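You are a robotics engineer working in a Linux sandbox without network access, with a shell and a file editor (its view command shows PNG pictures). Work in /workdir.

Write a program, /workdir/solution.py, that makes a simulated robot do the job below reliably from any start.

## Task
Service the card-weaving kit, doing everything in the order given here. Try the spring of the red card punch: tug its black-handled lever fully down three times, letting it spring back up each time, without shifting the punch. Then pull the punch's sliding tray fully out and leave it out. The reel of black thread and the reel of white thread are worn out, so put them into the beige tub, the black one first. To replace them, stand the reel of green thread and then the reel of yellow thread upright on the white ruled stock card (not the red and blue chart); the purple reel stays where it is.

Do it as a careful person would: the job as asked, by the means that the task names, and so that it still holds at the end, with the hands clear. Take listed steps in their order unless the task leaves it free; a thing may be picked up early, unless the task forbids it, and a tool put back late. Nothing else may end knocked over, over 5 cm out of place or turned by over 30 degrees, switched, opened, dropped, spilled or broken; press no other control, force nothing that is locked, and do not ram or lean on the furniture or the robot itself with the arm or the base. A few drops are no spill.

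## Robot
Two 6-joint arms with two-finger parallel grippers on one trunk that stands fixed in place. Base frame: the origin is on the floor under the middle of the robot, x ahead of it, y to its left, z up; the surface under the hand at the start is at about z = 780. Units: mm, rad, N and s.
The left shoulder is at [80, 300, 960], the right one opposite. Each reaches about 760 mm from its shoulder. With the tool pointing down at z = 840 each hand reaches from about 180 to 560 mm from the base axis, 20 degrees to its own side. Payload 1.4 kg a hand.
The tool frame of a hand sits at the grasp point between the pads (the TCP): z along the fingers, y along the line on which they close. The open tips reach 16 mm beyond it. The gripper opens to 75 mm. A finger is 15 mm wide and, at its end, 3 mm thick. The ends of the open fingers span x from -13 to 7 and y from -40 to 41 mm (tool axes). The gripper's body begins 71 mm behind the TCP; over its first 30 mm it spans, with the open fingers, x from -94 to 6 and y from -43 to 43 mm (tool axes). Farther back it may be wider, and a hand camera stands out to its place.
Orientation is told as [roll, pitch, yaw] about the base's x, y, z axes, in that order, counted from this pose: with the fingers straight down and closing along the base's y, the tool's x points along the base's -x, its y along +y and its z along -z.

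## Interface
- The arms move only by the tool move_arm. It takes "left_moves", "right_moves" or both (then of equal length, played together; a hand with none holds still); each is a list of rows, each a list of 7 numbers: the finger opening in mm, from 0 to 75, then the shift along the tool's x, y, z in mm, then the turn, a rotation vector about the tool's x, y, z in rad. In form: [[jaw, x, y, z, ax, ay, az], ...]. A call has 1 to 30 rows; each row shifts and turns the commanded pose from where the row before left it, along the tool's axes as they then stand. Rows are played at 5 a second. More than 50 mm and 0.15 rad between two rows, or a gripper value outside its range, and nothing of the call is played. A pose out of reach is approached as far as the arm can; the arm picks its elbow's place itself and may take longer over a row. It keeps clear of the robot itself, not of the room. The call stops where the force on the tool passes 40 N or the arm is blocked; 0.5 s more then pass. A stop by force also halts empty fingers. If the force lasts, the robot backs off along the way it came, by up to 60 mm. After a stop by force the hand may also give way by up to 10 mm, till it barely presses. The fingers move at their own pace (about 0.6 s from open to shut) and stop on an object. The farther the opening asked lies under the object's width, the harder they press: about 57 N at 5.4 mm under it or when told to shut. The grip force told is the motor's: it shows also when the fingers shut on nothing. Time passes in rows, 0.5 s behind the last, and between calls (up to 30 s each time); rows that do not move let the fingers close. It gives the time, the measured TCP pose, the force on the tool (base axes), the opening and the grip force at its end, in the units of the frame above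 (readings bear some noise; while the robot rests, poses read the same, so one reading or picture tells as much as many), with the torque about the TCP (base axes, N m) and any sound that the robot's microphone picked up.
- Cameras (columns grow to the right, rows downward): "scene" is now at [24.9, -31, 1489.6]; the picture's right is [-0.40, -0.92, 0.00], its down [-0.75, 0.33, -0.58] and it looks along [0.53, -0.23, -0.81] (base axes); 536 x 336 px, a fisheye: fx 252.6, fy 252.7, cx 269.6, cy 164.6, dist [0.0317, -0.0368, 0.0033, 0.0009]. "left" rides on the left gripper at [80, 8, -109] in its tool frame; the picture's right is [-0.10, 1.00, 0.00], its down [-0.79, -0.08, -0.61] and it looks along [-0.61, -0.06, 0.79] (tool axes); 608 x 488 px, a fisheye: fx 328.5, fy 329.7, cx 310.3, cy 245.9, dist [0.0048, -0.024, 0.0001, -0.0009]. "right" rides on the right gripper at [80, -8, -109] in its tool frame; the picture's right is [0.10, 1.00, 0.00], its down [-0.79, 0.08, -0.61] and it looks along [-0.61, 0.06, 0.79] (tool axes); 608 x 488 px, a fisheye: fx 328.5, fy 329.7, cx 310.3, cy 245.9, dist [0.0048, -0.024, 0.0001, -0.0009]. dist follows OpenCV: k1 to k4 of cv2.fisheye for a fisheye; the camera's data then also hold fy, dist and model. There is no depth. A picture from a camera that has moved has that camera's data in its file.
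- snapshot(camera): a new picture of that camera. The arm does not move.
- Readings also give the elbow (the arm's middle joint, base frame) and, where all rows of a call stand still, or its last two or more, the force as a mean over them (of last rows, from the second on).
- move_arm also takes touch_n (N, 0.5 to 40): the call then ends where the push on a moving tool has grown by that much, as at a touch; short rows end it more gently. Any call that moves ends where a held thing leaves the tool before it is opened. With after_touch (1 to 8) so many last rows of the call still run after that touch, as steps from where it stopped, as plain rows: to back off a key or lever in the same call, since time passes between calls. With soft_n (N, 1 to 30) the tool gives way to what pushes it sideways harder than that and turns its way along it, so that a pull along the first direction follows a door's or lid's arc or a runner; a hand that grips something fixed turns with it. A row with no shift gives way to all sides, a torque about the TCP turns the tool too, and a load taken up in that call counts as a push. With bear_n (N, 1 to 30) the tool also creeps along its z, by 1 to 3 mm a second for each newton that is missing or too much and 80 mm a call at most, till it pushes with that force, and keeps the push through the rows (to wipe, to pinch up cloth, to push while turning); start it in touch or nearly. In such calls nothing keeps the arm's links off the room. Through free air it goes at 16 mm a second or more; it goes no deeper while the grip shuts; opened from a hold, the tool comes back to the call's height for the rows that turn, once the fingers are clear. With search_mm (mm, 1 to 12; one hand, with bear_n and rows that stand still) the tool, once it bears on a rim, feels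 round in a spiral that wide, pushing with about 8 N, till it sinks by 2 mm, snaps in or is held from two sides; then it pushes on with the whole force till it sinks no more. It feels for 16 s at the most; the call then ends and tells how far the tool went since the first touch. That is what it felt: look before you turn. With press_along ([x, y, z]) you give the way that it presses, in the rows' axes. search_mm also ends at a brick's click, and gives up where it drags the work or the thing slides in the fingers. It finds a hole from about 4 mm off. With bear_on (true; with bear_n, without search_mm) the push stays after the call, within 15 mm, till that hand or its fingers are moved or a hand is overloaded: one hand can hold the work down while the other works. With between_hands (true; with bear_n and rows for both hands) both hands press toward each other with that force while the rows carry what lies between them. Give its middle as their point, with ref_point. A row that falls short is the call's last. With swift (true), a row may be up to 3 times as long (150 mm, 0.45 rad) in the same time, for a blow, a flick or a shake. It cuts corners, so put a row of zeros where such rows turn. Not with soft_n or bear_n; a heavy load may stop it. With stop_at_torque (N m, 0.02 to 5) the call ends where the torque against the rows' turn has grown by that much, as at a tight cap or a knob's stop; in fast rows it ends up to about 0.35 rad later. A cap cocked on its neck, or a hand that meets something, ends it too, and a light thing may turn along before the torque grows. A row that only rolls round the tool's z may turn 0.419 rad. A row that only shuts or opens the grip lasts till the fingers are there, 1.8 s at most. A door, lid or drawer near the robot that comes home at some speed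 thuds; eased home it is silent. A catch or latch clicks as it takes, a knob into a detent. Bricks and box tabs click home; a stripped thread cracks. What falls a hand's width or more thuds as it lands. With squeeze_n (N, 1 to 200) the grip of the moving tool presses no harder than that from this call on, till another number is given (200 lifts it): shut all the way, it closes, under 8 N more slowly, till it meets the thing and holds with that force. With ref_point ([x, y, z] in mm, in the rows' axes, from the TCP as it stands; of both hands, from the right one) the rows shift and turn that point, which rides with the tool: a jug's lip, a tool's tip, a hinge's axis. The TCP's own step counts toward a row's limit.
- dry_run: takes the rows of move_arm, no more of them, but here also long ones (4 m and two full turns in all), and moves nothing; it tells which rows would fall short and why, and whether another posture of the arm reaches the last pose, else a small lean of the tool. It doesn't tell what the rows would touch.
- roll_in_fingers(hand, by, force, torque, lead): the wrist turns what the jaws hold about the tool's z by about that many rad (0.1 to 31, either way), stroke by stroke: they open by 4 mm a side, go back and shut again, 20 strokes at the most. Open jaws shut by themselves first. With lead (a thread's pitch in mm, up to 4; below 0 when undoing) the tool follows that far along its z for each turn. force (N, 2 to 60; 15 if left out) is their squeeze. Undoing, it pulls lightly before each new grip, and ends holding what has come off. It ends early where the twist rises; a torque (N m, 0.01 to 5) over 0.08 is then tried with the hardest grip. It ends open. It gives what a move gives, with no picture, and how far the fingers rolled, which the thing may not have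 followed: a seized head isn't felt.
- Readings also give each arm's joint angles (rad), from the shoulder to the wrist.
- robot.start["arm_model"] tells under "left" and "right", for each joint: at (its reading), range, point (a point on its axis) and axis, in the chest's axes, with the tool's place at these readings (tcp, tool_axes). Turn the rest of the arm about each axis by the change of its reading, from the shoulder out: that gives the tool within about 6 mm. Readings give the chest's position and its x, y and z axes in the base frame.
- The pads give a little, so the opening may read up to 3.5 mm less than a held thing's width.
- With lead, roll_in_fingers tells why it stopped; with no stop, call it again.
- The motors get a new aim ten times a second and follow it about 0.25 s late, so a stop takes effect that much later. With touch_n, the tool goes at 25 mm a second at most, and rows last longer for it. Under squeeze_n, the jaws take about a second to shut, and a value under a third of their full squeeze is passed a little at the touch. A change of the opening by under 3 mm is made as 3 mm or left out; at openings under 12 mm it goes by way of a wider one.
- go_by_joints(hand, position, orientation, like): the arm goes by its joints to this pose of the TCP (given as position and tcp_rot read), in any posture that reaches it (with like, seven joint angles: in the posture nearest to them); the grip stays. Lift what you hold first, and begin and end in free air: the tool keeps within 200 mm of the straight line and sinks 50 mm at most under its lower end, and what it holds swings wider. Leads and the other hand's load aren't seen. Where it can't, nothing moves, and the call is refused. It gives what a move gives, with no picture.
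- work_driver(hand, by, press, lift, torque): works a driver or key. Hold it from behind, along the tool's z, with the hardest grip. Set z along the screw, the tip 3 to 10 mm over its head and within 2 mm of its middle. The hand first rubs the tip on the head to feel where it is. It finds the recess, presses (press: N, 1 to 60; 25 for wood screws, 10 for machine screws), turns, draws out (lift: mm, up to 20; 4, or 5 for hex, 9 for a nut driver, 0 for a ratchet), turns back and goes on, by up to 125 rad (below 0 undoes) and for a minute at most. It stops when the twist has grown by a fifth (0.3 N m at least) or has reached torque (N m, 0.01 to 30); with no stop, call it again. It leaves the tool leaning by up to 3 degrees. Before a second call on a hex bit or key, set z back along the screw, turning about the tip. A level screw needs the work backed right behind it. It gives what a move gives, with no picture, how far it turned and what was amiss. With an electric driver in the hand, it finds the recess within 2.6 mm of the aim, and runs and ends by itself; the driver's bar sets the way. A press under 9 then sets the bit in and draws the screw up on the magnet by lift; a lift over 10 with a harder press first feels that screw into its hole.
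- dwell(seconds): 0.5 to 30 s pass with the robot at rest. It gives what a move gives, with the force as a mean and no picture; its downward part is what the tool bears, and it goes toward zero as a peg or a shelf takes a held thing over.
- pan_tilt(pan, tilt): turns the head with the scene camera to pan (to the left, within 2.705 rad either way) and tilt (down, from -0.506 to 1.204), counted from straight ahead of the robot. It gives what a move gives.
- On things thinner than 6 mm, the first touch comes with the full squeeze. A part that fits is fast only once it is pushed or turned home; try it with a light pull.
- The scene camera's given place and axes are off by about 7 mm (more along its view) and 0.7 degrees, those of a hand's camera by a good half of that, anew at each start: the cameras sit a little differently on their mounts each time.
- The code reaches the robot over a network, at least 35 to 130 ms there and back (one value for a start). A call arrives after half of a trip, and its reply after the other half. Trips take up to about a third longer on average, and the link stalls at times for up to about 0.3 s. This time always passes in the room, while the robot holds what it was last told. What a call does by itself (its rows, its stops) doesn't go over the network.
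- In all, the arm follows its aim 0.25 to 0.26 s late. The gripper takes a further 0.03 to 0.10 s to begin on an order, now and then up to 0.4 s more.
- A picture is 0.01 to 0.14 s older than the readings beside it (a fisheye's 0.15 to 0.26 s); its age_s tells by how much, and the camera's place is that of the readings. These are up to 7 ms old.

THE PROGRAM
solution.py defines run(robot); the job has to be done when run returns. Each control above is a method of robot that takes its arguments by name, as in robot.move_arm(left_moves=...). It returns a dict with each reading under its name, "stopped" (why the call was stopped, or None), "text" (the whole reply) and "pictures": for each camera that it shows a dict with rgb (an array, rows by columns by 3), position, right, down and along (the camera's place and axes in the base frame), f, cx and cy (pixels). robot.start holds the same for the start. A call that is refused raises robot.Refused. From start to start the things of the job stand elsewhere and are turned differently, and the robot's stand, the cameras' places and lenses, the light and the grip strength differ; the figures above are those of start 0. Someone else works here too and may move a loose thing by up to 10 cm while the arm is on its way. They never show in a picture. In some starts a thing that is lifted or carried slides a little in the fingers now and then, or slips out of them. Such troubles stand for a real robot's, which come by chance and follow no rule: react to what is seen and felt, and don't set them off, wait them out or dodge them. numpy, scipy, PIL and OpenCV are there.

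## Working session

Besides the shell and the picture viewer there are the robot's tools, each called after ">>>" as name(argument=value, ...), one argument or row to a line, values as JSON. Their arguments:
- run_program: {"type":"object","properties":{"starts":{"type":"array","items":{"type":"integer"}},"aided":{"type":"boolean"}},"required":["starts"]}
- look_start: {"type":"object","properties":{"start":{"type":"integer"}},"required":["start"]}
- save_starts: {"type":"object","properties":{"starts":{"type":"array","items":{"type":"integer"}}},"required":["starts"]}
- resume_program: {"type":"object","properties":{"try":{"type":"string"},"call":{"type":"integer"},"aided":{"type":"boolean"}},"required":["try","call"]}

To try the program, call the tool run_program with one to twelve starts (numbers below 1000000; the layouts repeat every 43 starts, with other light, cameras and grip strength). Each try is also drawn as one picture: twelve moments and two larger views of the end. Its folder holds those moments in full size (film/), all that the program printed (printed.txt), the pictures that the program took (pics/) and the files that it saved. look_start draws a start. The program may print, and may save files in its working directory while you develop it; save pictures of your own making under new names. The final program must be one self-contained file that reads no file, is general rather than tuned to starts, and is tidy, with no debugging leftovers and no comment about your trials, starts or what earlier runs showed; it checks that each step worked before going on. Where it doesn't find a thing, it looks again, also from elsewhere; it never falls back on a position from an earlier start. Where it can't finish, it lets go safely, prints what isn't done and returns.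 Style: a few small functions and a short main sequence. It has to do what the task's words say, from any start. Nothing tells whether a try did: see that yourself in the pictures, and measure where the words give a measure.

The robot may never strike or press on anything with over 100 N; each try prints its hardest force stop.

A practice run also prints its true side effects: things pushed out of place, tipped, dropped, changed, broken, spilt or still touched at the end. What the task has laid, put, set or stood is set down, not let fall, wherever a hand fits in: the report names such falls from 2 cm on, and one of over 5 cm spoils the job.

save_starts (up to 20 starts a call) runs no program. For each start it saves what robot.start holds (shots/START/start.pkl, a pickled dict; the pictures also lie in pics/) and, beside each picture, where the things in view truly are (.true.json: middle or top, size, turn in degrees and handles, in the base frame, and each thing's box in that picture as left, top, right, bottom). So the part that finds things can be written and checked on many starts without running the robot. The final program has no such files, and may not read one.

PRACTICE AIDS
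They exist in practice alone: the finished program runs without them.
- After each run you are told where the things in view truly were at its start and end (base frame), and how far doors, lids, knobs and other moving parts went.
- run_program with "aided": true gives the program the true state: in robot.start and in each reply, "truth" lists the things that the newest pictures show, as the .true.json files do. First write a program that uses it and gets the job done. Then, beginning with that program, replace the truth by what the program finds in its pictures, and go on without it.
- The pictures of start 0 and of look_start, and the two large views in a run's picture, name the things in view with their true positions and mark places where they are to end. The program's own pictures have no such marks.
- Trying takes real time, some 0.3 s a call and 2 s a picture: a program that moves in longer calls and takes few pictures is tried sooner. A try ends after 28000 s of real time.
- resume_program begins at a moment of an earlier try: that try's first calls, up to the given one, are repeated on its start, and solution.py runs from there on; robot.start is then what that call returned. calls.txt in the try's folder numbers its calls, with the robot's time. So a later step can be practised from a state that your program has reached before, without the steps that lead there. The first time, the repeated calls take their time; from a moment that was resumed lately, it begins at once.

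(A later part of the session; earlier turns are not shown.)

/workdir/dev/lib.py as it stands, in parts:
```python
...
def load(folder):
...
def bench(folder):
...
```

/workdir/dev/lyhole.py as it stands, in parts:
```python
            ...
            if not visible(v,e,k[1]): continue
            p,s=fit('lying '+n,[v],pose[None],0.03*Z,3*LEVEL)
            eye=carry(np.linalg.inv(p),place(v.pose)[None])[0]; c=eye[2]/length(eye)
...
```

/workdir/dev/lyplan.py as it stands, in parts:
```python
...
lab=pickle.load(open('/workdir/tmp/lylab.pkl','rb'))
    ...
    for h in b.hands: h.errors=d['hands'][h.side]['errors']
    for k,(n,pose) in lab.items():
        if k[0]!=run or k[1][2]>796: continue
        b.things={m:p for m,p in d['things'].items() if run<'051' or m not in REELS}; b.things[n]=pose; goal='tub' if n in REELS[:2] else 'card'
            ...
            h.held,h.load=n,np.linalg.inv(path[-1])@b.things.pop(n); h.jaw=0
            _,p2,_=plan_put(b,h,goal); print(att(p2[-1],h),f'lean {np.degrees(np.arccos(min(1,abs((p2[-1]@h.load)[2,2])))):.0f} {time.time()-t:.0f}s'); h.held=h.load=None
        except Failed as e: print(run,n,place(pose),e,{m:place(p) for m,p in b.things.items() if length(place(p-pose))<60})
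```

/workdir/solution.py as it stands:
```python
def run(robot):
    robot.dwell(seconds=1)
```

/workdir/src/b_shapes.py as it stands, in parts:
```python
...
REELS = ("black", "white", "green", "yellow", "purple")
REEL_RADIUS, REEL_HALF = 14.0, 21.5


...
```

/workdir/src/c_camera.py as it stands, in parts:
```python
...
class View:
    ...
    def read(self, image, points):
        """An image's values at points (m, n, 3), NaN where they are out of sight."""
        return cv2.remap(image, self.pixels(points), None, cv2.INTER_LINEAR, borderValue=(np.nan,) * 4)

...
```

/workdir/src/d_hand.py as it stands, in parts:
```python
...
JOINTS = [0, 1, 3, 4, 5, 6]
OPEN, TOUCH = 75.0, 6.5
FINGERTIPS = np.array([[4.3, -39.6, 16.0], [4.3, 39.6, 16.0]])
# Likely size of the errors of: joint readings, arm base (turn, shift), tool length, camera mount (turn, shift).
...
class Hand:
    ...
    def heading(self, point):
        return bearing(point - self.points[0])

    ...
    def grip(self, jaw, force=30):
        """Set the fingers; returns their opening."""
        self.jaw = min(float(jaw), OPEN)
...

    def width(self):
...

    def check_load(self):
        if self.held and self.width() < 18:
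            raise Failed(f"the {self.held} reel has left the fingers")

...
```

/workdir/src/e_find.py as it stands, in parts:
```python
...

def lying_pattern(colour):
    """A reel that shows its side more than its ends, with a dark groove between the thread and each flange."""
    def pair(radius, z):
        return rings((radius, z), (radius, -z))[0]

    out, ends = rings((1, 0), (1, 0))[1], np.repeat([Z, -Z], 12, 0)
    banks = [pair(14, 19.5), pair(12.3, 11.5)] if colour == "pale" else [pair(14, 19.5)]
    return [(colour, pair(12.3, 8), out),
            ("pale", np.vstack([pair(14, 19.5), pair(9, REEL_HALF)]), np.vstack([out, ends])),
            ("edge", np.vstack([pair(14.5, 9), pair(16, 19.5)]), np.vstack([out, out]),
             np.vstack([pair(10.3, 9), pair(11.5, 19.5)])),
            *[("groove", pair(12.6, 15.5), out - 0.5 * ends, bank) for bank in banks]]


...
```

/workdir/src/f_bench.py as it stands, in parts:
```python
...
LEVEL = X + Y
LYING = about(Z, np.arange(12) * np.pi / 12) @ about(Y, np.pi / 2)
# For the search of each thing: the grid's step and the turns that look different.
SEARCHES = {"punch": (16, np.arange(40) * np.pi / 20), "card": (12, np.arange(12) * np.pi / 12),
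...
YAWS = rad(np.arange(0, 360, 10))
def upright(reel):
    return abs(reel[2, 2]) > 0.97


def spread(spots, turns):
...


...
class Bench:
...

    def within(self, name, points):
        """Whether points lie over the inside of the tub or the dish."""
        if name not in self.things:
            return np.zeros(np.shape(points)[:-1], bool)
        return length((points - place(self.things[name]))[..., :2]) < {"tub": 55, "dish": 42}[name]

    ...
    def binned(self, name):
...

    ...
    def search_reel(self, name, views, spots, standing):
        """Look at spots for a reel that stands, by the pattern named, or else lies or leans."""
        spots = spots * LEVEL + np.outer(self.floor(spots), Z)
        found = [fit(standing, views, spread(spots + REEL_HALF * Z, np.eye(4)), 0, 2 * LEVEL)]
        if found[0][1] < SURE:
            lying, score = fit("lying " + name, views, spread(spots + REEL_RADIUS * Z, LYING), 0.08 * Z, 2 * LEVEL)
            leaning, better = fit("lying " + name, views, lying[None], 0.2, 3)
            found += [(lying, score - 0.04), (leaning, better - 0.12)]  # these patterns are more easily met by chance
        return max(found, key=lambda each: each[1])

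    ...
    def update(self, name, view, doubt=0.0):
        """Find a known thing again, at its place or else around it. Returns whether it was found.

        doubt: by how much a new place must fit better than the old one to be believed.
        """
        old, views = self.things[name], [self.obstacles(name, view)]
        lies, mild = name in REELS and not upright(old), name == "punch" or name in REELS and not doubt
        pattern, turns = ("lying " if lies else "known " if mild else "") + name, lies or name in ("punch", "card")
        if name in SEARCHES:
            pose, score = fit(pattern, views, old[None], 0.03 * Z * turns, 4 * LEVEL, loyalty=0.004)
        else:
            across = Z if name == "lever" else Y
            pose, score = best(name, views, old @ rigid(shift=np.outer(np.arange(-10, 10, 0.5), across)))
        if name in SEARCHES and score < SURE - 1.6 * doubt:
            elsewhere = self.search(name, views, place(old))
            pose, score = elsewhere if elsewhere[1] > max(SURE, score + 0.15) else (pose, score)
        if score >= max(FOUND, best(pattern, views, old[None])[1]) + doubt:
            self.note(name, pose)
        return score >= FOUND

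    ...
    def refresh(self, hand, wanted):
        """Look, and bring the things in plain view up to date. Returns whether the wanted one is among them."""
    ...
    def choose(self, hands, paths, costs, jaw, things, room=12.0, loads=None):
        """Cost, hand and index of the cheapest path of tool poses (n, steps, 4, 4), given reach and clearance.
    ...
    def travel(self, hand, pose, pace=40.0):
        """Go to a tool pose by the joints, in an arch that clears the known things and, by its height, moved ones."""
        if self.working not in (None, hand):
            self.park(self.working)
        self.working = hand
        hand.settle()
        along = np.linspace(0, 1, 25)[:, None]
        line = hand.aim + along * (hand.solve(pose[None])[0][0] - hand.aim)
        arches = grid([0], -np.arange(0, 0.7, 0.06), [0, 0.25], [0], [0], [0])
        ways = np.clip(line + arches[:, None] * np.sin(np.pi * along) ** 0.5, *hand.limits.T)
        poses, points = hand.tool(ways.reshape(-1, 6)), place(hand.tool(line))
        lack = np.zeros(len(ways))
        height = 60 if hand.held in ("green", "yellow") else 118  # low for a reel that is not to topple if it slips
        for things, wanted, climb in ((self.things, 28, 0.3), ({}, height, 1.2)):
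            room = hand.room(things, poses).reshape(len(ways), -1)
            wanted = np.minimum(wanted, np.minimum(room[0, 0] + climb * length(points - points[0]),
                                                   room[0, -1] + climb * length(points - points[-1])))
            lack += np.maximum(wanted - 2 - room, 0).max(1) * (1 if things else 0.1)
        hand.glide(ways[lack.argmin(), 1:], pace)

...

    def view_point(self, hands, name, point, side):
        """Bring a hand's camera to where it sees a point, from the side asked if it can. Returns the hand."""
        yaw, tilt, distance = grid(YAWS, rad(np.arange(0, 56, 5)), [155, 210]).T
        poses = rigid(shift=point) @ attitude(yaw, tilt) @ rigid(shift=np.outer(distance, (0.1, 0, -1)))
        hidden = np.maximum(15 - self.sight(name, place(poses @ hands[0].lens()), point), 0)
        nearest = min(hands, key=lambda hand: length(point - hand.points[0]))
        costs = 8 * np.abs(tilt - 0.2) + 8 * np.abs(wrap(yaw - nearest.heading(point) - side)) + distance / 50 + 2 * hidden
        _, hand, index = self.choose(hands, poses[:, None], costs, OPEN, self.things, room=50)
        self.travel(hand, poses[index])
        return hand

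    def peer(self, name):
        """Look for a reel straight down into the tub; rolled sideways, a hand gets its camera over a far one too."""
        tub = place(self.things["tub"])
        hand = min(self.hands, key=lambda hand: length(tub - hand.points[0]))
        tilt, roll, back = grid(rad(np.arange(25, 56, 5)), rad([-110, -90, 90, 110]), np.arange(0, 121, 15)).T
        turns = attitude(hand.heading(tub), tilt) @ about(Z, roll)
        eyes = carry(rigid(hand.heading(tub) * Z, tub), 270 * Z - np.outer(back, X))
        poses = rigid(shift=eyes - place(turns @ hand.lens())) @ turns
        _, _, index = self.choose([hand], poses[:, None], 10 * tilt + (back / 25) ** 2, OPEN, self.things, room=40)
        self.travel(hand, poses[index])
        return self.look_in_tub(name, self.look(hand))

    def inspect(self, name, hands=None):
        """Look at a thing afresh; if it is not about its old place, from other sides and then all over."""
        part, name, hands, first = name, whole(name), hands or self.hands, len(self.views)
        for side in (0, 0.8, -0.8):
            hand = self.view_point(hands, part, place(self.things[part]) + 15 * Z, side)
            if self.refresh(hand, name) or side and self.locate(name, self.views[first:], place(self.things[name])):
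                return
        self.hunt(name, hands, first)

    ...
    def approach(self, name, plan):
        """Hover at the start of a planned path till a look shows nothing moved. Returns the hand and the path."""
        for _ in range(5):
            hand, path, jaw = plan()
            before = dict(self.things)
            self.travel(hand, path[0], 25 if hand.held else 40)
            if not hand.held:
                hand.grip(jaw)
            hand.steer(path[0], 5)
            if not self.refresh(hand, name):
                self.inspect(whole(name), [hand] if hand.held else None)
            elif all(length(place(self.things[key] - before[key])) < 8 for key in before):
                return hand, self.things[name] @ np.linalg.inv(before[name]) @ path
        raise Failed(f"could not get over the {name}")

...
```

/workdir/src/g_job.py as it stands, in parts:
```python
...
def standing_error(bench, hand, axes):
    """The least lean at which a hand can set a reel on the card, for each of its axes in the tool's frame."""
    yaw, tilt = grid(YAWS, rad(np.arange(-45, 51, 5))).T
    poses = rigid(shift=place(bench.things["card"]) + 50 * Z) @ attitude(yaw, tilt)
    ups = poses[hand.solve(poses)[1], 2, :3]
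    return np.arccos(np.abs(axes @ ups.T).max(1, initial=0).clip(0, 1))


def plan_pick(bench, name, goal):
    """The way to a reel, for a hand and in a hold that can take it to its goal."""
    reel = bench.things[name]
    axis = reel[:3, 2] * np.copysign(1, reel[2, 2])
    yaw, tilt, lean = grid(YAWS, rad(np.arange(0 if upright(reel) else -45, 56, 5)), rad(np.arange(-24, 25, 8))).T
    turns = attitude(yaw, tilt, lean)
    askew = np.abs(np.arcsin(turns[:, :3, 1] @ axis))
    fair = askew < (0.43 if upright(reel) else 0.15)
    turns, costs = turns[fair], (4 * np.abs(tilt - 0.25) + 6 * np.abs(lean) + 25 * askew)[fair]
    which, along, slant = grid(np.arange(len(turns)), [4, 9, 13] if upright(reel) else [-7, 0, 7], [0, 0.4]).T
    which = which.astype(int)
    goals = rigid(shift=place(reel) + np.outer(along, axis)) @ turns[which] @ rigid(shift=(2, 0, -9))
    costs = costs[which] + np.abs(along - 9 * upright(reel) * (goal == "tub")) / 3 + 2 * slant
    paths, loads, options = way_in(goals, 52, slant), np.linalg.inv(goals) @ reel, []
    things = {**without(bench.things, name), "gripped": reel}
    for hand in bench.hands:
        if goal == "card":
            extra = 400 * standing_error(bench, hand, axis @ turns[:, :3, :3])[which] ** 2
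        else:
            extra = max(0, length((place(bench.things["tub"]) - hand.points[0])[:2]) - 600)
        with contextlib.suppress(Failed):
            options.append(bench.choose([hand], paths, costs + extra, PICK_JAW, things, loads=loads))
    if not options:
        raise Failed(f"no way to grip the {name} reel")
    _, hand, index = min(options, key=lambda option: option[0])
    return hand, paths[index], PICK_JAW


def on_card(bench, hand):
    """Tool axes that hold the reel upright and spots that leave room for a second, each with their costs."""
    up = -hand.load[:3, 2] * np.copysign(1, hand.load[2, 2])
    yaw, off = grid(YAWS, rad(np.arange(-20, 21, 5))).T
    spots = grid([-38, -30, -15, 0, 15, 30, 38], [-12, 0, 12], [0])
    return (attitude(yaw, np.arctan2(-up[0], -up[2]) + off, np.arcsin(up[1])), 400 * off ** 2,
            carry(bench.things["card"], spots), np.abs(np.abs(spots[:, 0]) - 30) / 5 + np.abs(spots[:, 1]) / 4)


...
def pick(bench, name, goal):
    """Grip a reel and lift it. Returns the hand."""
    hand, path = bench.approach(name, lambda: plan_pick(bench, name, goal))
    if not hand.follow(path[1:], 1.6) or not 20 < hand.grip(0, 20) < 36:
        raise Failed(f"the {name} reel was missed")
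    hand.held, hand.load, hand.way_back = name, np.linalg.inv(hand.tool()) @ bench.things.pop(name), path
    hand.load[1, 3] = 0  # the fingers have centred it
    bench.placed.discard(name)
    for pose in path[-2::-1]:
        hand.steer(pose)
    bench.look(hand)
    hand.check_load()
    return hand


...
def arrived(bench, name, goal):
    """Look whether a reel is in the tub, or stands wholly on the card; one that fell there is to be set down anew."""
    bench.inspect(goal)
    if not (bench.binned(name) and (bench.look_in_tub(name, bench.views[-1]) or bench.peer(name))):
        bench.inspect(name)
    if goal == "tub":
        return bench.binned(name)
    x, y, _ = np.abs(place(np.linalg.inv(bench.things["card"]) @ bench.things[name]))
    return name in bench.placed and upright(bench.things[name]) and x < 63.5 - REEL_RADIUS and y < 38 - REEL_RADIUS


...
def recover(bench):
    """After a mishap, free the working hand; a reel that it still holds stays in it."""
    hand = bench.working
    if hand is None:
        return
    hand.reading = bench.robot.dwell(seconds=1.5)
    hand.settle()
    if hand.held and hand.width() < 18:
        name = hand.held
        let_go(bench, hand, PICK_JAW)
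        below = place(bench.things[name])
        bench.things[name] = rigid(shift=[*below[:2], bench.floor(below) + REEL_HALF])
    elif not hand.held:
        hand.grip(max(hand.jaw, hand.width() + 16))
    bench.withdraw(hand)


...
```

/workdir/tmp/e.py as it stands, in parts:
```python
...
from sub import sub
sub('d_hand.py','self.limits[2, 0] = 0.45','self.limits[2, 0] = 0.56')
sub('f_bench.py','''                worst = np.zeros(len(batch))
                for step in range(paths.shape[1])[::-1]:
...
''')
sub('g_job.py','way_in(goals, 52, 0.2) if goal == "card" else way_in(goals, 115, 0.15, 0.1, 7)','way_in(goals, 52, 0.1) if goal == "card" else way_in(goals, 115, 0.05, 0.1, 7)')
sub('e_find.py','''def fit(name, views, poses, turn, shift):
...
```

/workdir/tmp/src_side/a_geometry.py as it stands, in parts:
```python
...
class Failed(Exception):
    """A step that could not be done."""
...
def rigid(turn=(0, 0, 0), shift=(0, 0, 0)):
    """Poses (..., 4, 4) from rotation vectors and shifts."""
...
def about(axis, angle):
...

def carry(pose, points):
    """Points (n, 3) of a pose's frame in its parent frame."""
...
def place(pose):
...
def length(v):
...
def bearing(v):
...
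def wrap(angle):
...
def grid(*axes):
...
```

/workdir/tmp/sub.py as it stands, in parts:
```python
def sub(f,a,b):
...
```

```bash
cd /workdir && sed -i 's/"lying " + /"fallen " + /g; s/"lying " if/"fallen " if/; s/lying_pattern/fallen_pattern/g' src/*.py && python3 - <<'E'
exec(open('tmp/sub.py').read())
sub('b_shapes.py','''REEL_RADIUS, REEL_HALF = 14.0, 21.5
''','''REEL_RADIUS, REEL_HALF = 14.0, 21.5  # a reel's z points to its top, the end with the hole
''')
sub('f_bench.py','''LYING = about(Z, np.arange(12) * np.pi / 12) @ about(Y, np.pi / 2)
''','''FLIP = about(X, np.pi)
# How a fallen reel may rest on the ground: on its side or on its head.
FALLEN = np.vstack([rigid(np.outer(np.arange(12) * np.pi / 12, Z), REEL_RADIUS * Z) @ about(Y, np.pi / 2),
                    [rigid(shift=REEL_HALF * Z) @ FLIP]])
''')
sub('f_bench.py','''    return abs(reel[2, 2]) > 0.97
''','''    return reel[2, 2] > 0.97


def facing(reel, point):
    """A reel's pose, flipped if need be so that its z is on the side of a point."""
    return reel if reel[:3, 2] @ (point - place(reel)) > 0 else reel @ FLIP
''')
sub('f_bench.py','''            lying, score = fit("fallen " + name, views, spread(spots + REEL_RADIUS * Z, LYING), 0.08 * Z, 2 * LEVEL)
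            leaning, better = fit("fallen " + name, views, lying[None], 0.2, 3)
            found += [(lying, score - 0.04), (leaning, better - 0.12)]  # these patterns are more easily met by chance
''','''            fallen, score = fit("fallen " + name, views, spread(spots, FALLEN), 0.08 * Z, 2 * LEVEL)
            leaning, better = fit("fallen " + name, views, fallen[None], 0.2, 3)
            found += [(fallen, score - 0.04), (leaning, better - 0.12)]  # this pattern is more easily met by chance
''')
sub('f_bench.py','''or else lies or leans."""''','''or else has fallen."""''')
sub('f_bench.py','''        lies, mild = name in REELS and not upright(old), name == "punch" or name in REELS and not doubt
        pattern, turns = ("fallen " if lies else "known " if mild else "") + name, lies or name in ("punch", "card")
''','''        fallen, mild = name in REELS and not upright(old), name == "punch" or name in REELS and not doubt
        pattern, turns = ("fallen " if fallen else "known " if mild else "") + name, fallen or name in ("punch", "card")
''')
sub('f_bench.py','''        height = 60 if hand.held in ("green", "yellow") else 118  # low for a reel that is not to topple if it slips
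''','''        height = 45 if hand.held in ("green", "yellow") else 118  # low for a reel that is not to topple if it slips
''')
sub('f_bench.py','''    def view_point(self, hands, name, point, side):
        """Bring a hand's camera to where it sees a point, from the side asked if it can. Returns the hand."""''',
'''    def view_point(self, hands, name, point, side, slant=0.2):
        """Bring a hand's camera to where it sees a point, from the side and slant asked if it can. Returns the hand."""''')
sub('f_bench.py','''        costs = 8 * np.abs(tilt - 0.2) + 8 * np.abs(wrap(yaw - nearest.heading(point) - side)) + distance / 50 + 2 * hidden
        _, hand, index = self.choose(hands, poses[:, None], costs, OPEN, self.things, room=50)
''','''        costs = 8 * np.abs(tilt - slant) + 8 * np.abs(wrap(yaw - self.nearest(point, hands).heading(point) - side))
        _, hand, index = self.choose(hands, poses[:, None], costs + distance / 50 + 2 * hidden, OPEN, self.things, room=50)
''')
sub('f_bench.py','''        nearest = min(hands, key=lambda hand: length(point - hand.points[0]))
''','')
sub('f_bench.py','''        hand = min(self.hands, key=lambda hand: length(tub - hand.points[0]))
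''','''        hand = self.nearest(tub)
''')
sub('f_bench.py','''    def within(self, name, points):''','''    def nearest(self, point, hands=None):
        return min(hands or self.hands, key=lambda hand: length(point - hand.points[0]))

    def within(self, name, points):''')
sub('f_bench.py','''    def inspect(self, name, hands=None):''','''    def find_top(self, name):
        """Look at one end of a fallen reel, to tell by the hole which end is its top."""
        point = place(self.things[name])
        hand = self.nearest(point)
        axis = facing(self.things[name], hand.points[0])[:3, 2]
        side, slant = (0, 0.2) if axis[2] > 0.7 else (wrap(bearing(-axis) - hand.heading(point)), 0.7)
        if not self.refresh(self.view_point(self.hands, name, point, side, slant), name):
            raise Failed(f"the {name} reel is not where it seemed to be")
        view = self.views[-1]
        reel = facing(self.things[name], place(view.pose))
        end = view.read(view.tones, carry(reel, grid(range(-5, 6), range(-5, 6), [REEL_HALF]))[None])[..., 0]
        self.things[name] = reel if np.median(end) - end.min() > 0.24 else reel @ FLIP

    def inspect(self, name, hands=None):''')
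sub('f_bench.py','''            elif all(length(place(self.things[key] - before[key])) < 8 for key in before):
                return hand, self.things[name] @ np.linalg.inv(before[name]) @ path
''','''            elif all(length(carry(self.things[key] - before[key], 20 * np.eye(3))).max() < 8 for key in before):
                return hand, rigid(shift=place(self.things[name] - before[name])) @ path
''')
sub('d_hand.py','''        if self.held and self.width() < 18:
''','''        if self.held and self.width() < NO_REEL:
''')
sub('d_hand.py','''OPEN, TOUCH = 75.0, 6.5
''','''OPEN, NO_REEL, TOUCH = 75.0, 13.0, 6.5
''')
sub('g_job.py','''    if hand.held and hand.width() < 18:''','''    if hand.held and hand.width() < NO_REEL:''')
sub('g_job.py','''not 20 < hand.grip(0, 20) < 36''','''not NO_REEL < hand.grip(0, 20) < 36''')
sub('g_job.py','''    return np.arccos(np.abs(axes @ ups.T).max(1, initial=0).clip(0, 1))''','''    return np.arccos((axes @ ups.T).max(1, initial=-1).clip(-1, 1))''')
sub('g_job.py','''    axis = reel[:3, 2] * np.copysign(1, reel[2, 2])
''','''    axis, stands = reel[:3, 2], abs(reel[2, 2]) > 0.97
''')
sub('g_job.py','''(0.43 if upright(reel) else 0.15)''','''(0.43 if stands else 0.15)''')
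sub('g_job.py','''[4, 9, 13] if upright(reel) else [-7, 0, 7], [0, 0.4]).T
    which = which.astype(int)
    goals = rigid(shift=place(reel) + np.outer(along, axis)) @ turns[which] @ rigid(shift=(2, 0, -9))
    costs = costs[which] + np.abs(along - 9 * upright(reel) * (goal == "tub")) / 3 + 2 * slant
''','''[4, 9, 13] if stands else [18], [0, 0.4]).T
    which = which.astype(int)
    spots = place(reel) - np.outer(np.copysign(along, turns[which, :3, 2] @ axis), axis)  # the nearer flange is gripped
    goals = rigid(shift=spots) @ turns[which] @ rigid(shift=(2, 0, -9) if stands else (0, 0, -10))
    costs = costs[which] + np.abs(along - 9 * (goal == "tub")) / 3 + 2 * slant
''')
sub('g_job.py','''    """Tool axes that hold the reel upright and spots that leave room for a second, each with their costs."""
    up = -hand.load[:3, 2] * np.copysign(1, hand.load[2, 2])
    yaw, off = grid(YAWS, rad(np.arange(-20, 21, 5))).T
''','''    """Tool axes that hold the reel upright and spots that leave room for a second, each with their costs.

    A reel that stood on its head can only be laid down, to be stood up in a second go.
    """
    up = hand.load[:3, 2]
    yaw, off = grid(YAWS, rad([-90, *range(-20, 21, 5), 90])).T
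''')
sub('g_job.py','''        return bench.binned(name)
    x, y, _''','''        return bench.binned(name)
    if not upright(bench.things[name]):
        bench.find_top(name)
    x, y, _''')
E
sed -i "s/'lying '/'fallen '/g" dev/ly*.py; grep -n "LYING" src/*.py dev/*.py tmp/lay.py; cat >> dev/lib.py <<'E'
LYING = about(Z, np.arange(12) * np.pi / 12) @ about(Y, np.pi / 2)
E
python3 - <<'E'
s=open('/workdir/dev/lyplan.py').read()
s=s.replace("    for k,(n,pose) in lab.items():\n","    for k,(n,pose),fl in [(k,x,f) for k,x in lab.items() for f in ((np.eye(4),FLIP,None) if x[0] in REELS[2:] else (np.eye(4),))]:\n        pose=pose@fl if fl is not None else rigid(shift=place(pose)+7.5*Z)@FLIP\n").replace("np.arccos(min(1,abs((p2[-1]@h.load)[2,2])))","np.arccos(min(1,(p2[-1]@h.load)[2,2]))")
open('/workdir/dev/lyplan.py','w').write(s)
E
python3 dev/lyplan.py | cut -c1-190
```

```text
dev/lyeval.py:21:            P=(rigid(shift=spots)[:,None]@LYING).reshape(-1,4,4)
dev/lylib.py:7:    return (rigid(shift=spots)[:,None]@LYING).reshape(-1,4,4)
tmp/lay.py:18:        b.travel(h,pose,25); h.steer(pose,5); let_go(b,h,50); laid.append(place(b.things[name])*LEVEL+TABLE*Z); b.things[name]=rigid(shift=laid[-1]+14*Z)@LYING[0]
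050_start53 green [ 487.96 -164.43  795.  ] axis -0 right [ 505.14 -159.07  805.  ] y2 t0 l0 -> [ 483.96 -209.99  804.06] y-2 t0 l-3 lean 90 1s
050_start53 green [ 487.96 -164.43  795.  ] axis -0 right [ 464.13 -172.21  802.07] y2 t45 l0 -> [ 464.08 -205.99  826.56] y97 t-45 l3 lean 0 0s
050_start53 green [ 487.96 -164.43  802.5 ] axis 72 right [ 479.95 -167.35  819.02] y2 t55 l0 -> [ 463.32 -196.47  802.31] y86 t-35 l-0 lean 90 1s
050_start53 green [ 472.   -171.65  795.  ] axis -42 right [ 448.99 -161.73  802.07] y-40 t45 l0 -> [ 464.3  -205.91  826.55] y97 t-45 l5 lean 0 0s
050_start53 green [ 472.   -171.65  795.  ] axis -42 right [ 489.93 -181.61  804.57] y-45 t-15 l8 -> [ 462.23 -213.85  826.61] y-2 t61 l5 lean 15 1s
050_start53 green [ 472.   -171.65  802.5 ] axis 73 right [ 463.99 -174.56  819.02] y3 t55 l0 -> [ 463.32 -196.47  802.31] y86 t-35 l-0 lean 90 1s
050_start53 yellow [ 479.02 -186.86  795.  ] no way to grip the yellow reel {'card': array([ 484.8 , -189.22,  780.  ]), 'green': array([ 461.27, -217.46,  799.4 ]), 'yellow': array([ 479.02
050_start53 yellow [ 479.02 -186.86  795.  ] no way to grip the yellow reel {'card': array([ 484.8 , -189.22,  780.  ]), 'green': array([ 461.27, -217.46,  799.4 ]), 'yellow': array([ 479.02
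050_start53 yellow [ 479.02 -186.86  802.5 ] axis 75 right [ 474.76 -194.24  819.02] y46 t55 l0 -> [ 497.75 -150.16  802.52] y91 t-35 l-0 lean 90 1s
050_start57 green [402.06 -83.08 794.  ] axis 81 left [421.49 -68.47 801.59] y-94 t40 l8 -> [447.3  -62.73 825.73] y-107 t-51 l7 lean 0 0s
050_start57 green [402.06 -83.08 794.  ] axis 0 right [380.75 -96.27 801.07] y-2 t45 l0 -> [ 471.28 -109.92  826.56] y95 t-45 l-2 lean 0 1s
050_start57 green [402.06 -83.08 801.5 ] axis 58 right [394.68 -87.34 818.02] y-2 t55 l0 -> [ 466.82 -101.58  802.52] y94 t-35 l-0 lean 90 1s
050_start58 black [ 750.05 -154.82  794.  ] no way to grip the black reel {'black': array([ 750.05, -154.82,  794.  ])}
050_start59 yellow [ 494.26 -231.8   794.  ] axis 4 right [ 512.16 -226.25  803.86] y11 t-5 l-8 -> [ 546.24 -145.01  804.52] y82 t-4 l-7 lean 89 1s
050_start59 yellow [ 494.26 -231.8   794.  ] axis 4 right [ 469.73 -236.98  801.07] y1 t45 l0 -> [ 547.54 -145.85  826.56] y102 t-45 l-3 lean 0 1s
050_start59 yellow [ 494.26 -231.8   801.5 ] axis 81 right [ 485.87 -233.28  818.02] y1 t55 l0 -> [ 543.1  -137.49  802.31] y101 t-35 l-0 lean 90 2s
051_start61 white [ 484.97 -122.83  795.  ] axis -4 right [ 467.1  -128.9   804.96] y-3 t5 l0 -> [ 675.67 -237.81  842.92] y-1 t40 l8 lean 56 7s
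051_start61 black [ 468.36 -302.37  794.  ] axis -18 right [ 451.29 -296.65  804.  ] y-20 t0 l0 -> [ 676.68 -238.41  842.45] y-1 t40 l8 lean 130 7s
051_start61 green [487.47 -26.08 794.  ] axis 0 left [467.71 -10.66 801.07] y-3 t45 l0 -> [ 452.08 -108.23  826.56] y-114 t-45 l-3 lean 0 0s
051_start61 green [487.47 -26.08 794.  ] axis -70 right [503.59 -40.16 803.31] y110 t20 l-8 -> [ 478.74 -158.28  827.42] y101 t-55 l-3 lean 15 1s
051_start61 green [487.47 -26.08 801.5 ] axis 57 right [480.09 -30.34 818.02] y-3 t55 l0 -> [ 475.09 -145.72  802.52] y90 t-35 l-0 lean 90 1s
051_start61 green [450.78 -94.87 795.  ] axis 14 left [429.35 -81.86 802.07] y16 t45 l0 -> [ 451.89 -107.7   826.57] y-114 t-45 l2 lean 0 0s
051_start61 green [450.78 -94.87 795.  ] axis -59 right [ 468.51 -108.02  803.97] y-65 t-25 l8 -> [ 476.1  -163.74  826.81] y2 t56 l8 lean 10 0s
051_start61 green [450.78 -94.87 802.5 ] axis 62 right [443.4  -99.13 819.02] y2 t55 l0 -> [ 475.09 -145.72  802.52] y90 t-35 l-0 lean 90 1s
051_start61 yellow [531.64   9.85 794.  ] axis -0 left [510.26  22.94 801.07] y2 t45 l0 -> [ 451.88 -107.66  826.57] y-114 t-45 l2 lean 0 0s
051_start61 yellow [531.64   9.85 794.  ] axis -65 right [546.48  -2.9  803.47] y109 t10 l-16 -> [ 463.06 -168.8   804.35] y2 t8 l-8 lean 89 1s
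051_start61 yellow [531.64   9.85 801.5 ] axis -58 left [524.26  14.11 818.02] y2 t55 l0 -> [ 443.08 -111.13  802.52] y-113 t-35 l-0 lean 90 1s
051_start62 white [369.76  73.88 795.  ] axis -70 right [352.77  79.82 805.  ] y-72 t0 l0 -> [ 506.71 -282.6   822.  ] y1 t10 l-8 lean 100 3s
051_start62 black [423.46 -22.66 794.  ] axis 20 right [413.33 -38.58 803.96] y24 t5 l0 -> [ 511.46 -268.04  818.05] y-45 t15 l0 lean 80 3s
051_start62 green [324.75  99.03 794.  ] axis -54 left [325.06 124.1  801.07] y-56 t45 l0 -> [311.05  60.66 826.57] y-86 t-45 l1 lean 0 0s
051_start62 green [324.75  99.03 794.  ] axis 33 right [324.44  73.96 801.07] y35 t45 l0 -> [309.09  68.54 826.57] y104 t-45 l1 lean 0 0s
051_start62 green [324.75  99.03 801.5 ] axis -53 left [318.22 104.5  818.02] y-3 t55 l0 -> [307.43  51.69 802.31] y-75 t-35 l-0 lean 90 1s
051_start62 yellow [439.02 -74.84 794.  ] axis -89 left [454.19 -56.62 802.11] y-88 t35 l8 -> [311.46  61.53 826.91] y-87 t-50 l3 lean 5 0s
051_start62 yellow [439.02 -74.84 794.  ] axis 16 right [422.12 -93.35 801.07] y20 t45 l0 -> [309.19  68.81 826.56] y104 t-45 l3 lean 0 0s
051_start62 yellow [439.02 -74.84 801.5 ] axis 59 right [431.65 -79.1  818.02] y-1 t55 l0 -> [301.38  74.26 802.52] y93 t-35 l-0 lean 90 1s
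051_start63 white [ 526.58 -192.71  794.  ] axis 3 right [ 508.43 -197.89  803.96] y7 t5 l0 -> [ 721.39 -399.89  841.81] y-1 t45 l8 lean 51 6s
051_start63 black [ 762.69 -257.24  794.  ] axis 3 right [ 737.27 -260.67  800.43] y7 t50 l0 -> [ 717.44 -410.62  846.45] y-0 t45 l0 lean 95 6s
051_start63 green [530.35 -75.8  795.  ] axis -41 right [506.01 -69.89 802.07] y-37 t45 l0 -> [ 516.31 -114.73  826.54] y-92 t-45 l5 lean 0 0s
051_start63 green [530.35 -75.8  795.  ] axis -41 right [512.49 -72.42 804.9 ] y-47 t0 l8 -> [ 498.33 -116.28  803.97] y-3 t1 l5 lean 90 1s
051_start63 green [530.35 -75.8  802.5 ] axis 65 right [522.97 -80.06 819.02] y5 t55 l0 -> [ 520.13 -123.4   802.52] y-91 t-35 l-0 lean 90 1s
051_start63 yellow [560.23  12.81 794.  ] axis -7 right [540.98   3.45 803.4 ] y-2 t20 l0 -> [ 493.62 -113.02  803.34] y-3 t20 l-5 lean 90 1s
051_start63 yellow [560.23  12.81 794.  ] axis -7 right [537.82   1.62 801.07] y-2 t45 l0 -> [ 516.34 -114.72  826.55] y-92 t-45 l5 lean 0 0s
051_start63 yellow [560.23  12.81 801.5 ] axis 58 right [552.85   8.55 818.02] y-2 t55 l0 -> [ 520.13 -123.4   802.52] y-91 t-35 l-0 lean 90 1s
```

```bash
cd /workdir && ls && ls src dev tmp | head -150 && wc -l src/* && cat dev/build.sh
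```

```text
dev
pics
runs
shots
solution.py
src
start0
tmp
dev:
ba.py
ba2.py
build.sh
cam.py
chk.py
chk2.py
close.pkl
det.py
feas.py
fing.py
fing2.py
fitk.py
fitm.py
fitm2.py
freeba.py
jumps.py
kin.py
last.sh
lev.sh
lib.py
lycheck.py
lycrop.py
lyeval.py
lyhole.py
lying.py
lylabel.py
lylib.py
lyplan.py
lyprof.py
lyset.py
meas.py
meas2.py
mont.py
p1.py
p2.py
p3.py
plan.py
probe_lib.py
recal.py
sets.py
show.py
slips.py
spy.py
stats.py
verdict.py
w0.py
w1.py
w2.py

src:
a_geometry.py
b_shapes.py
c_camera.py
d_hand.py
e_find.py
f_bench.py
g_job.py

tmp:
a.png
b.png
drop.py
e.py
e0.txt
e1.txt
hard.py
lay.py
lever.py
lp.py
lylab.pkl
lyset.pkl
m.py
o.txt
p1.txt
p2.txt
q.py
r1.py
r2.py
r3.py
r4.py
src_024
src_side
sub.py
t.py
t2.py
v1.py
v2.py
x.py
   71 src/a_geometry.py
  102 src/b_shapes.py
  142 src/c_camera.py
  208 src/d_hand.py
  159 src/e_find.py
  385 src/f_bench.py
  344 src/g_job.py
 1411 total
#!/bin/sh
cd /workdir; cat src/*.py > solution.py; [ "$1" = clean ] || cat dev/spy.py $1 >> solution.py; python3 -c "import ast;ast.parse(open('/workdir/solution.py').read())"
```

```bash
cd /workdir && cat src/a_geometry.py src/b_shapes.py src/c_camera.py
```

```text
"""Service the card-weaving kit: try the punch, pull its tray, bin two reels and stand two new ones.

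The hands calibrate themselves on the grain of the table, find things by fitting their known
shapes to the pictures, and choose every pose by its reach and its clearance. Units: mm, rad, N.
"""
import contextlib
import copy
import itertools

import cv2
import numpy as np
from scipy.spatial.transform import Rotation

TABLE = 780.0
X, Y, Z = np.eye(3)
rad = np.radians


class Failed(Exception):
    """A step that could not be done."""


# ---------------------------------------------------------------- geometry

def rigid(turn=(0, 0, 0), shift=(0, 0, 0)):
    """Poses (..., 4, 4) from rotation vectors and shifts."""
    turn, shift = np.broadcast_arrays(np.asarray(turn, float), np.asarray(shift, float))
    pose = np.zeros(turn.shape[:-1] + (4, 4))
    pose[..., :3, :3] = Rotation.from_rotvec(np.array(turn.reshape(-1, 3))).as_matrix().reshape(turn.shape + (3,))
    pose[..., :3, 3], pose[..., 3, 3] = shift, 1
    return pose


def about(axis, angle):
    return rigid(np.multiply.outer(angle, axis))


def carry(pose, points):
    """Points (n, 3) of a pose's frame in its parent frame."""
    return points @ pose[..., :3, :3].swapaxes(-1, -2) + pose[..., None, :3, 3]


def place(pose):
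    return pose[..., :3, 3]


def between(a, b):
    """Shift and turn from pose a to pose b, in a's axes."""
    step = np.linalg.inv(a) @ b
    return place(step), Rotation.from_matrix(step[..., :3, :3]).as_rotvec()


def length(v):
    return np.sqrt(np.einsum("...i,...i", v, v))


def bearing(v):
    return np.arctan2(v[..., 1], v[..., 0])


def wrap(angle):
    return (angle + np.pi) % (2 * np.pi) - np.pi


def grid(*axes):
    return np.stack(np.meshgrid(*axes, indexing="ij"), -1).reshape(-1, len(axes)).astype(float)


def attitude(yaw, tilt, lean=0.0):
    """Tool axes: fingers down, tilted towards the heading yaw, then leant sideways."""
    return about(Z, yaw) @ about(X, lean) @ about(Y, np.pi - np.asarray(tilt))


# ---------------------------------------------------------------- solid shapes

LEVER_PIVOT, LEVER_UP, HANDLE = (120, 0, 83), rad(40.4), 160.0
LEVER_TRAVEL = rad(29.3)  # with the tray in
TAB, TRAY_TRAVEL = np.array([-25.0, 0, 33]), 120.0
REELS = ("black", "white", "green", "yellow", "purple")
REEL_RADIUS, REEL_HALF = 14.0, 21.5  # a reel's z points to its top, the end with the hole


def lever_frame(pulled):
    """The lever in the punch's frame, its handle along -x."""
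    return rigid(shift=LEVER_PIVOT) @ about(Y, LEVER_UP - np.asarray(pulled))


def outside(excess):
    return length(np.maximum(excess, 0)) + np.minimum(excess.max(-1), 0)


def box_gap(p, middle, half):
    return outside(np.abs(p - middle) - half)


def wall_gap(p, foot, rim, height):
    """Distance to the wall of a round vessel."""
    v, wall = np.stack([length(p[..., :2]) - foot, p[..., 2]], -1), np.array([rim - foot, height])
    return length(v - np.clip(v @ wall / (wall @ wall), 0, 1)[..., None] * wall) - 2


def reel_gap(p):
    return outside(np.stack([length(p[..., :2]) - REEL_RADIUS, np.abs(p[..., 2]) - REEL_HALF], -1))


SOLIDS = {
    "punch": lambda p: np.minimum.reduce([box_gap(p, (0, 0, 7.5), (150, 55, 7.5)),
                                          box_gap(p, (75, 0, 30), (75, 54, 30)),
                                          box_gap(p, (116, 0, 77), (18, 16, 18))]),
    "lever": lambda p: box_gap(p, (-96, 0, 0), (96, 18, 9)),
    "tray": lambda p: np.minimum(box_gap(p, (0, 0, 0), (3, 17, 14)), box_gap(p, (70, 0, -12), (60, 43, 3))),
    "tub": lambda p: wall_gap(p, 49, 60.5, 94),
    "dish": lambda p: wall_gap(p, 32, 46.5, 32),
    **dict.fromkeys(("gripped", "binned"), lambda p: 2 * reel_gap(p)),  # these need only half the room
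    **dict.fromkeys((*REELS, "snag"), reel_gap),
}


def gaps(things, poses, balls):
    """Distances (1 + things, n) from a body of balls (x, y, z, radius) at n poses to the table and each thing."""
    points = carry(poses, balls[:, :3]).astype(np.float32)
    found = [points[..., 2] - TABLE]
    for name in things.keys() & SOLIDS.keys():
        local = (points - np.float32(place(things[name]))) @ np.float32(things[name][:3, :3])
        near = length(local) < balls[:, 3] + (100 if name in REELS else 240)
        found.append(np.full(near.shape, 99, np.float32))
        found[-1][near] = SOLIDS[name](local[near])
    return (np.array(found) - np.float32(balls[:, 3])).min(-1)


def crowding(clear, room):
    """The cost of clearances (things, n) that are less than the room wanted."""
    return np.where(clear > 0, (8 * np.maximum(1 - clear / room, 0)) ** 2, np.inf).sum(0)


def without(things, name):
    return {key: pose for key, pose in things.items() if key != name}


def hand_parts(jaw):
    """Points on the two fingers and the palm, in the tool's frame."""
    z, across, out = np.vstack([grid(np.arange(16, -72, -4), [0, 1], [0, 1]), grid(np.arange(16, -20, -5), [0.5], [0, 1])]).T
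    back = np.interp(-z, [-16, 2, 44, 55, 71], [-5, -21, -50, -62, -94])
    thick = np.interp(-z, [-16, 10, 55], [2.5, 7, 23])
    finger = np.c_[6 + (back - 6) * across, jaw / 2 + thick * out, z]
    return finger, finger * [1, -1, 1], grid(np.linspace(-94, 6, 6), np.linspace(-45, 45, 5), [-69, -101])


def hand_balls(jaw):
    """The whole hand, with its camera, stalk and wrist, as balls in the tool's frame."""
    points = np.vstack(hand_parts(jaw))
    stalk = [(x, 0, -112, 7) for x in range(-10, 80, 10)] + [(84, 0, -113, 21)]
    wrist = [(-44, 0, z, 34) for z in range(-110, -250, -30)] + [(-95, 0, -185, 38)]
    return np.vstack([np.c_[points, np.zeros(len(points))], stalk, wrist])


def ring(radius, z, count=12):
    angle = np.arange(count) * 2 * np.pi / count
    return np.c_[radius * np.cos(angle), radius * np.sin(angle), np.full(count, z)]


REEL_BALLS = np.c_[np.vstack([ring(REEL_RADIUS, z) for z in (-REEL_HALF, 0, REEL_HALF)]), np.zeros(36)]


def staves(foot, rim, height):
    """The wall of a round vessel, as flat pieces."""
    edges = np.stack([ring(foot, 0, 16), ring(rim, height, 16)], 1)
    return list(np.concatenate([edges, np.roll(edges, 1, 0)], 1))


# The corners of the convex pieces with which things block the view.
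PIECES = {"tub": staves(50, 62, 95), "dish": staves(33, 47.5, 33), "punch": [grid([0, 150], [-54, 54], [0, 60])],
          **dict.fromkeys(REELS, [REEL_BALLS[:, :3]])}


# ---------------------------------------------------------------- pictures

# Ranges of log brightness, log red/green, log blue/green and log roughness, each counted from the table's.
COLOURS = {
    "smooth": [(-9, 9), (-9, 9), (-9, 9), (-9, -0.75)],
    "white": [(0.55, 3), (-0.22, -0.06), (0.04, 0.26)],
    "grey": [(-0.35, 3), (-0.22, -0.08), (0.06, 0.26)],
    "pale": [(-0.1, 3), (-0.22, 0.02), (-0.04, 0.26)],
    "beige": [(-0.25, 0.9), (-0.2, -0.06), (-0.08, 0.16)],
    "black": [(-4, -0.7), (-0.25, 0.3), (0.0, 0.35)],
    "dark": [(-4, -0.2), (-0.3, 0.3), (0.08, 0.4)],
    "red": [(-1, 0.8), (0.3, 0.8), (-0.1, 0.25)],
    "green": [(-1.6, 0.6), (-1.2, -0.45), (-0.8, -0.15)],
    "yellow": [(-1, 1), (-0.15, 0.25), (-2.2, -0.8)],
    "purple": [(-1.3, 0.4), (0.12, 0.5), (0.5, 1.3)],
}


def blur(image, width):
    return cv2.GaussianBlur(image, (0, 0), width)


def camera_pose(picture):
    axes = np.transpose([picture["right"], picture["down"], picture["along"]])
    return rigid(Rotation.from_matrix(axes).as_rotvec(), picture["position"])


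class View:
    """A picture with its fisheye lens and its camera's pose."""

    def __init__(self, picture):
        self.rgb, self.pose = np.ascontiguousarray(picture["rgb"]), camera_pose(picture)
        self.focal = np.array([picture["f"], picture.get("fy", picture["f"])], np.float32)
        self.centre = np.array([picture["cx"], picture["cy"]], np.float32)
        self.dist = [float(k) for k in picture.get("dist", (0, 0, 0, 0))]
        self.free, self.depth = np.ones(self.rgb.shape[:2], np.uint8), None

    def pixels(self, points, pose=None):
        """Where points show; far outside the picture if they lie beyond the lens's field."""
        pose = (self.pose if pose is None else pose).astype(np.float32)
        p = (np.asarray(points, np.float32) - place(pose)) @ pose[:3, :3]
        off = np.hypot(p[..., 0], p[..., 1]) + 1e-6
        angle = np.arctan2(off, p[..., 2])
        (k1, k2, k3, k4), a = self.dist, angle * angle
        bent = np.where(angle < 1.0, angle * (1 + a * (k1 + a * (k2 + a * (k3 + a * k4)))), 9)
        return p[..., :2] * (bent / off)[..., None] * self.focal + self.centre

    def read(self, image, points):
        """An image's values at points (m, n, 3), NaN where they are out of sight."""
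        return cv2.remap(image, self.pixels(points), None, cv2.INTER_LINEAR, borderValue=(np.nan,) * 4)

    def paint(self, image, points, value, margin):
        """Fill the outline of a convex body in an image."""
        uv = self.pixels(points)
        uv = uv[length(uv - self.centre) < 2 * self.focal[0]]
        if len(uv) > 2:
            hull = cv2.convexHull(np.round(uv).astype(np.int32))
            cv2.fillConvexPoly(image, hull, value)
            cv2.polylines(image, [hull], True, value, 2 * margin + 1)

    def behind(self, things):
        """A copy of the view that knows how far one can see past the given things."""
        view = copy.copy(self)
        view.depth = np.full(self.free.shape, 1e4, np.float32)
        pieces = [carry(pose, piece) for name, pose in things.items() for piece in PIECES.get(name, ())]
        depths = [length(piece.mean(0) - place(self.pose)) for piece in pieces]
        for index in np.argsort(depths)[::-1]:
            self.paint(view.depth, pieces[index], depths[index] + 5, 1)
        return view

    def find_tones(self, reach):
        """Take the colours relative to the table's; reach is the distance up to which the view is trusted."""
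        logs = np.log(self.rgb.astype(np.float32) + 6)
        grey = logs.mean(2)
        rough = np.log(blur(np.abs(blur(grey, 1.2) - blur(grey, 3)), 2.5) + 0.002)
        tones = np.dstack([grey, logs[..., 0] - logs[..., 1], logs[..., 2] - logs[..., 1], rough])
        tones[self.free == 0] = np.nan
        middle, steps = place(self.pose) + reach / 2 * self.pose[:3, 2], np.linspace(-reach, reach, 80)
        table = self.read(tones, grid(middle[0] + steps, middle[1] + steps, [TABLE])[None])[0]
        self.tones, self.range, self.matches = tones - np.nanmedian(table, 0), reach, {}

    def match(self, colour):
        """How well each pixel fits a colour, from 0 to 1."""
        if colour not in self.matches:
            low, high = np.float32(COLOURS[colour]).T
            tones, margins = self.tones[..., :len(low)], np.float32([0.25, 0.05, 0.07, 0.35])[:len(low)]
            beyond = np.maximum(low - tones, tones - high) / margins
            self.matches[colour] = np.clip(1 - beyond.max(2), 0, 1)
        return self.matches[colour]

    def find_grain(self):
        """Features of the table's grain, found in a plan view: places, descriptors and camera rays."""
        middle = place(self.pose) + 150 * self.pose[:3, 2]
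        steps = np.arange(-320.0, 320)
        plane = grid(middle[0] + steps, middle[1] + steps, [TABLE]).reshape(640, 640, 3)
        grey = np.log(self.rgb.mean(2, dtype=np.float32) + 8)
        seen = self.read(self.free.astype(np.float32), plane) == 1
        seen &= length(plane - place(self.pose)) < 2.8 * (self.pose[2, 3] - TABLE)
        plan = np.nan_to_num(self.read(grey, plane), nan=float(grey.mean()))
        plan = np.clip(128 + 400 * (plan - blur(plan, 12)), 0, 255).astype(np.uint8)
        sift = cv2.SIFT_create(1500, contrastThreshold=0.03, edgeThreshold=20, enable_precise_upscale=True)
        keys = sift.detect(plan, cv2.erode(seen.astype(np.uint8), np.ones((9, 9))))
        keys = [cv2.KeyPoint(*k.pt, k.size, 0, 0, k.octave) for k in {k.pt: k for k in keys}.values()]
        keys, self.marks = sift.compute(plan, keys)
        self.spots = np.array([plane[0, 0] + (k.pt[1], k.pt[0], 0) for k in keys]).reshape(-1, 3)
        self.rays = (self.spots - place(self.pose)) @ self.pose[:3, :3]


def shared_grain(a, b):
    """Camera rays of up to 40 spots of the table that two views share."""
    if min(len(a.spots), len(b.spots)) < 20:
        return None
    near = (length(a.spots[:, None, :2] - b.spots[None, :, :2]) < 60).astype(np.uint8)
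    found = cv2.BFMatcher().knnMatch(a.marks, b.marks, 2, mask=near)
    pairs = np.array([(m[0].queryIdx, m[0].trainIdx) for m in found
                      if len(m) == 2 and m[0].distance < 0.8 * m[1].distance])
    if len(pairs) < 25:
        return None
    _, fits = cv2.findHomography(a.spots[pairs[:, 0], :2], b.spots[pairs[:, 1], :2], cv2.RANSAC, 1.5)
    if fits is None or fits.sum() < 25:
        return None
    pairs = pairs[fits[:, 0] > 0]
    pairs = pairs[::len(pairs) // 40 + 1]
    return a.rays[pairs[:, 0]], b.rays[pairs[:, 1]]


def on_table(pose, rays):
    rays = rays @ pose[:3, :3].T
    return place(pose) + rays * (TABLE - pose[2, 3]) / rays[:, 2:]


def find_fingertip(views, expected):
    """The pixel of an open fingertip: the top of what stays dark in all the views."""
    corner = np.round(expected).astype(int) - 25
    crops = [v.rgb[corner[1]:corner[1] + 60, corner[0]:corner[0] + 50].mean(2) for v in views]
    grey = cv2.resize(np.percentile(crops, 70, axis=0), None, fx=4, fy=4, interpolation=cv2.INTER_CUBIC)
    dark = grey < (np.percentile(grey, 4) + np.median(grey[:60])) / 2
    _, labels, stats, _ = cv2.connectedComponentsWithStats(dark.astype(np.uint8))
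    rows, columns = np.nonzero(labels == 1 + stats[1:, cv2.CC_STAT_AREA].argmax())
    return corner + (np.array([columns[rows < rows.min() + 8].mean(), rows.min()]) + 0.5) / 4 - 0.5
```

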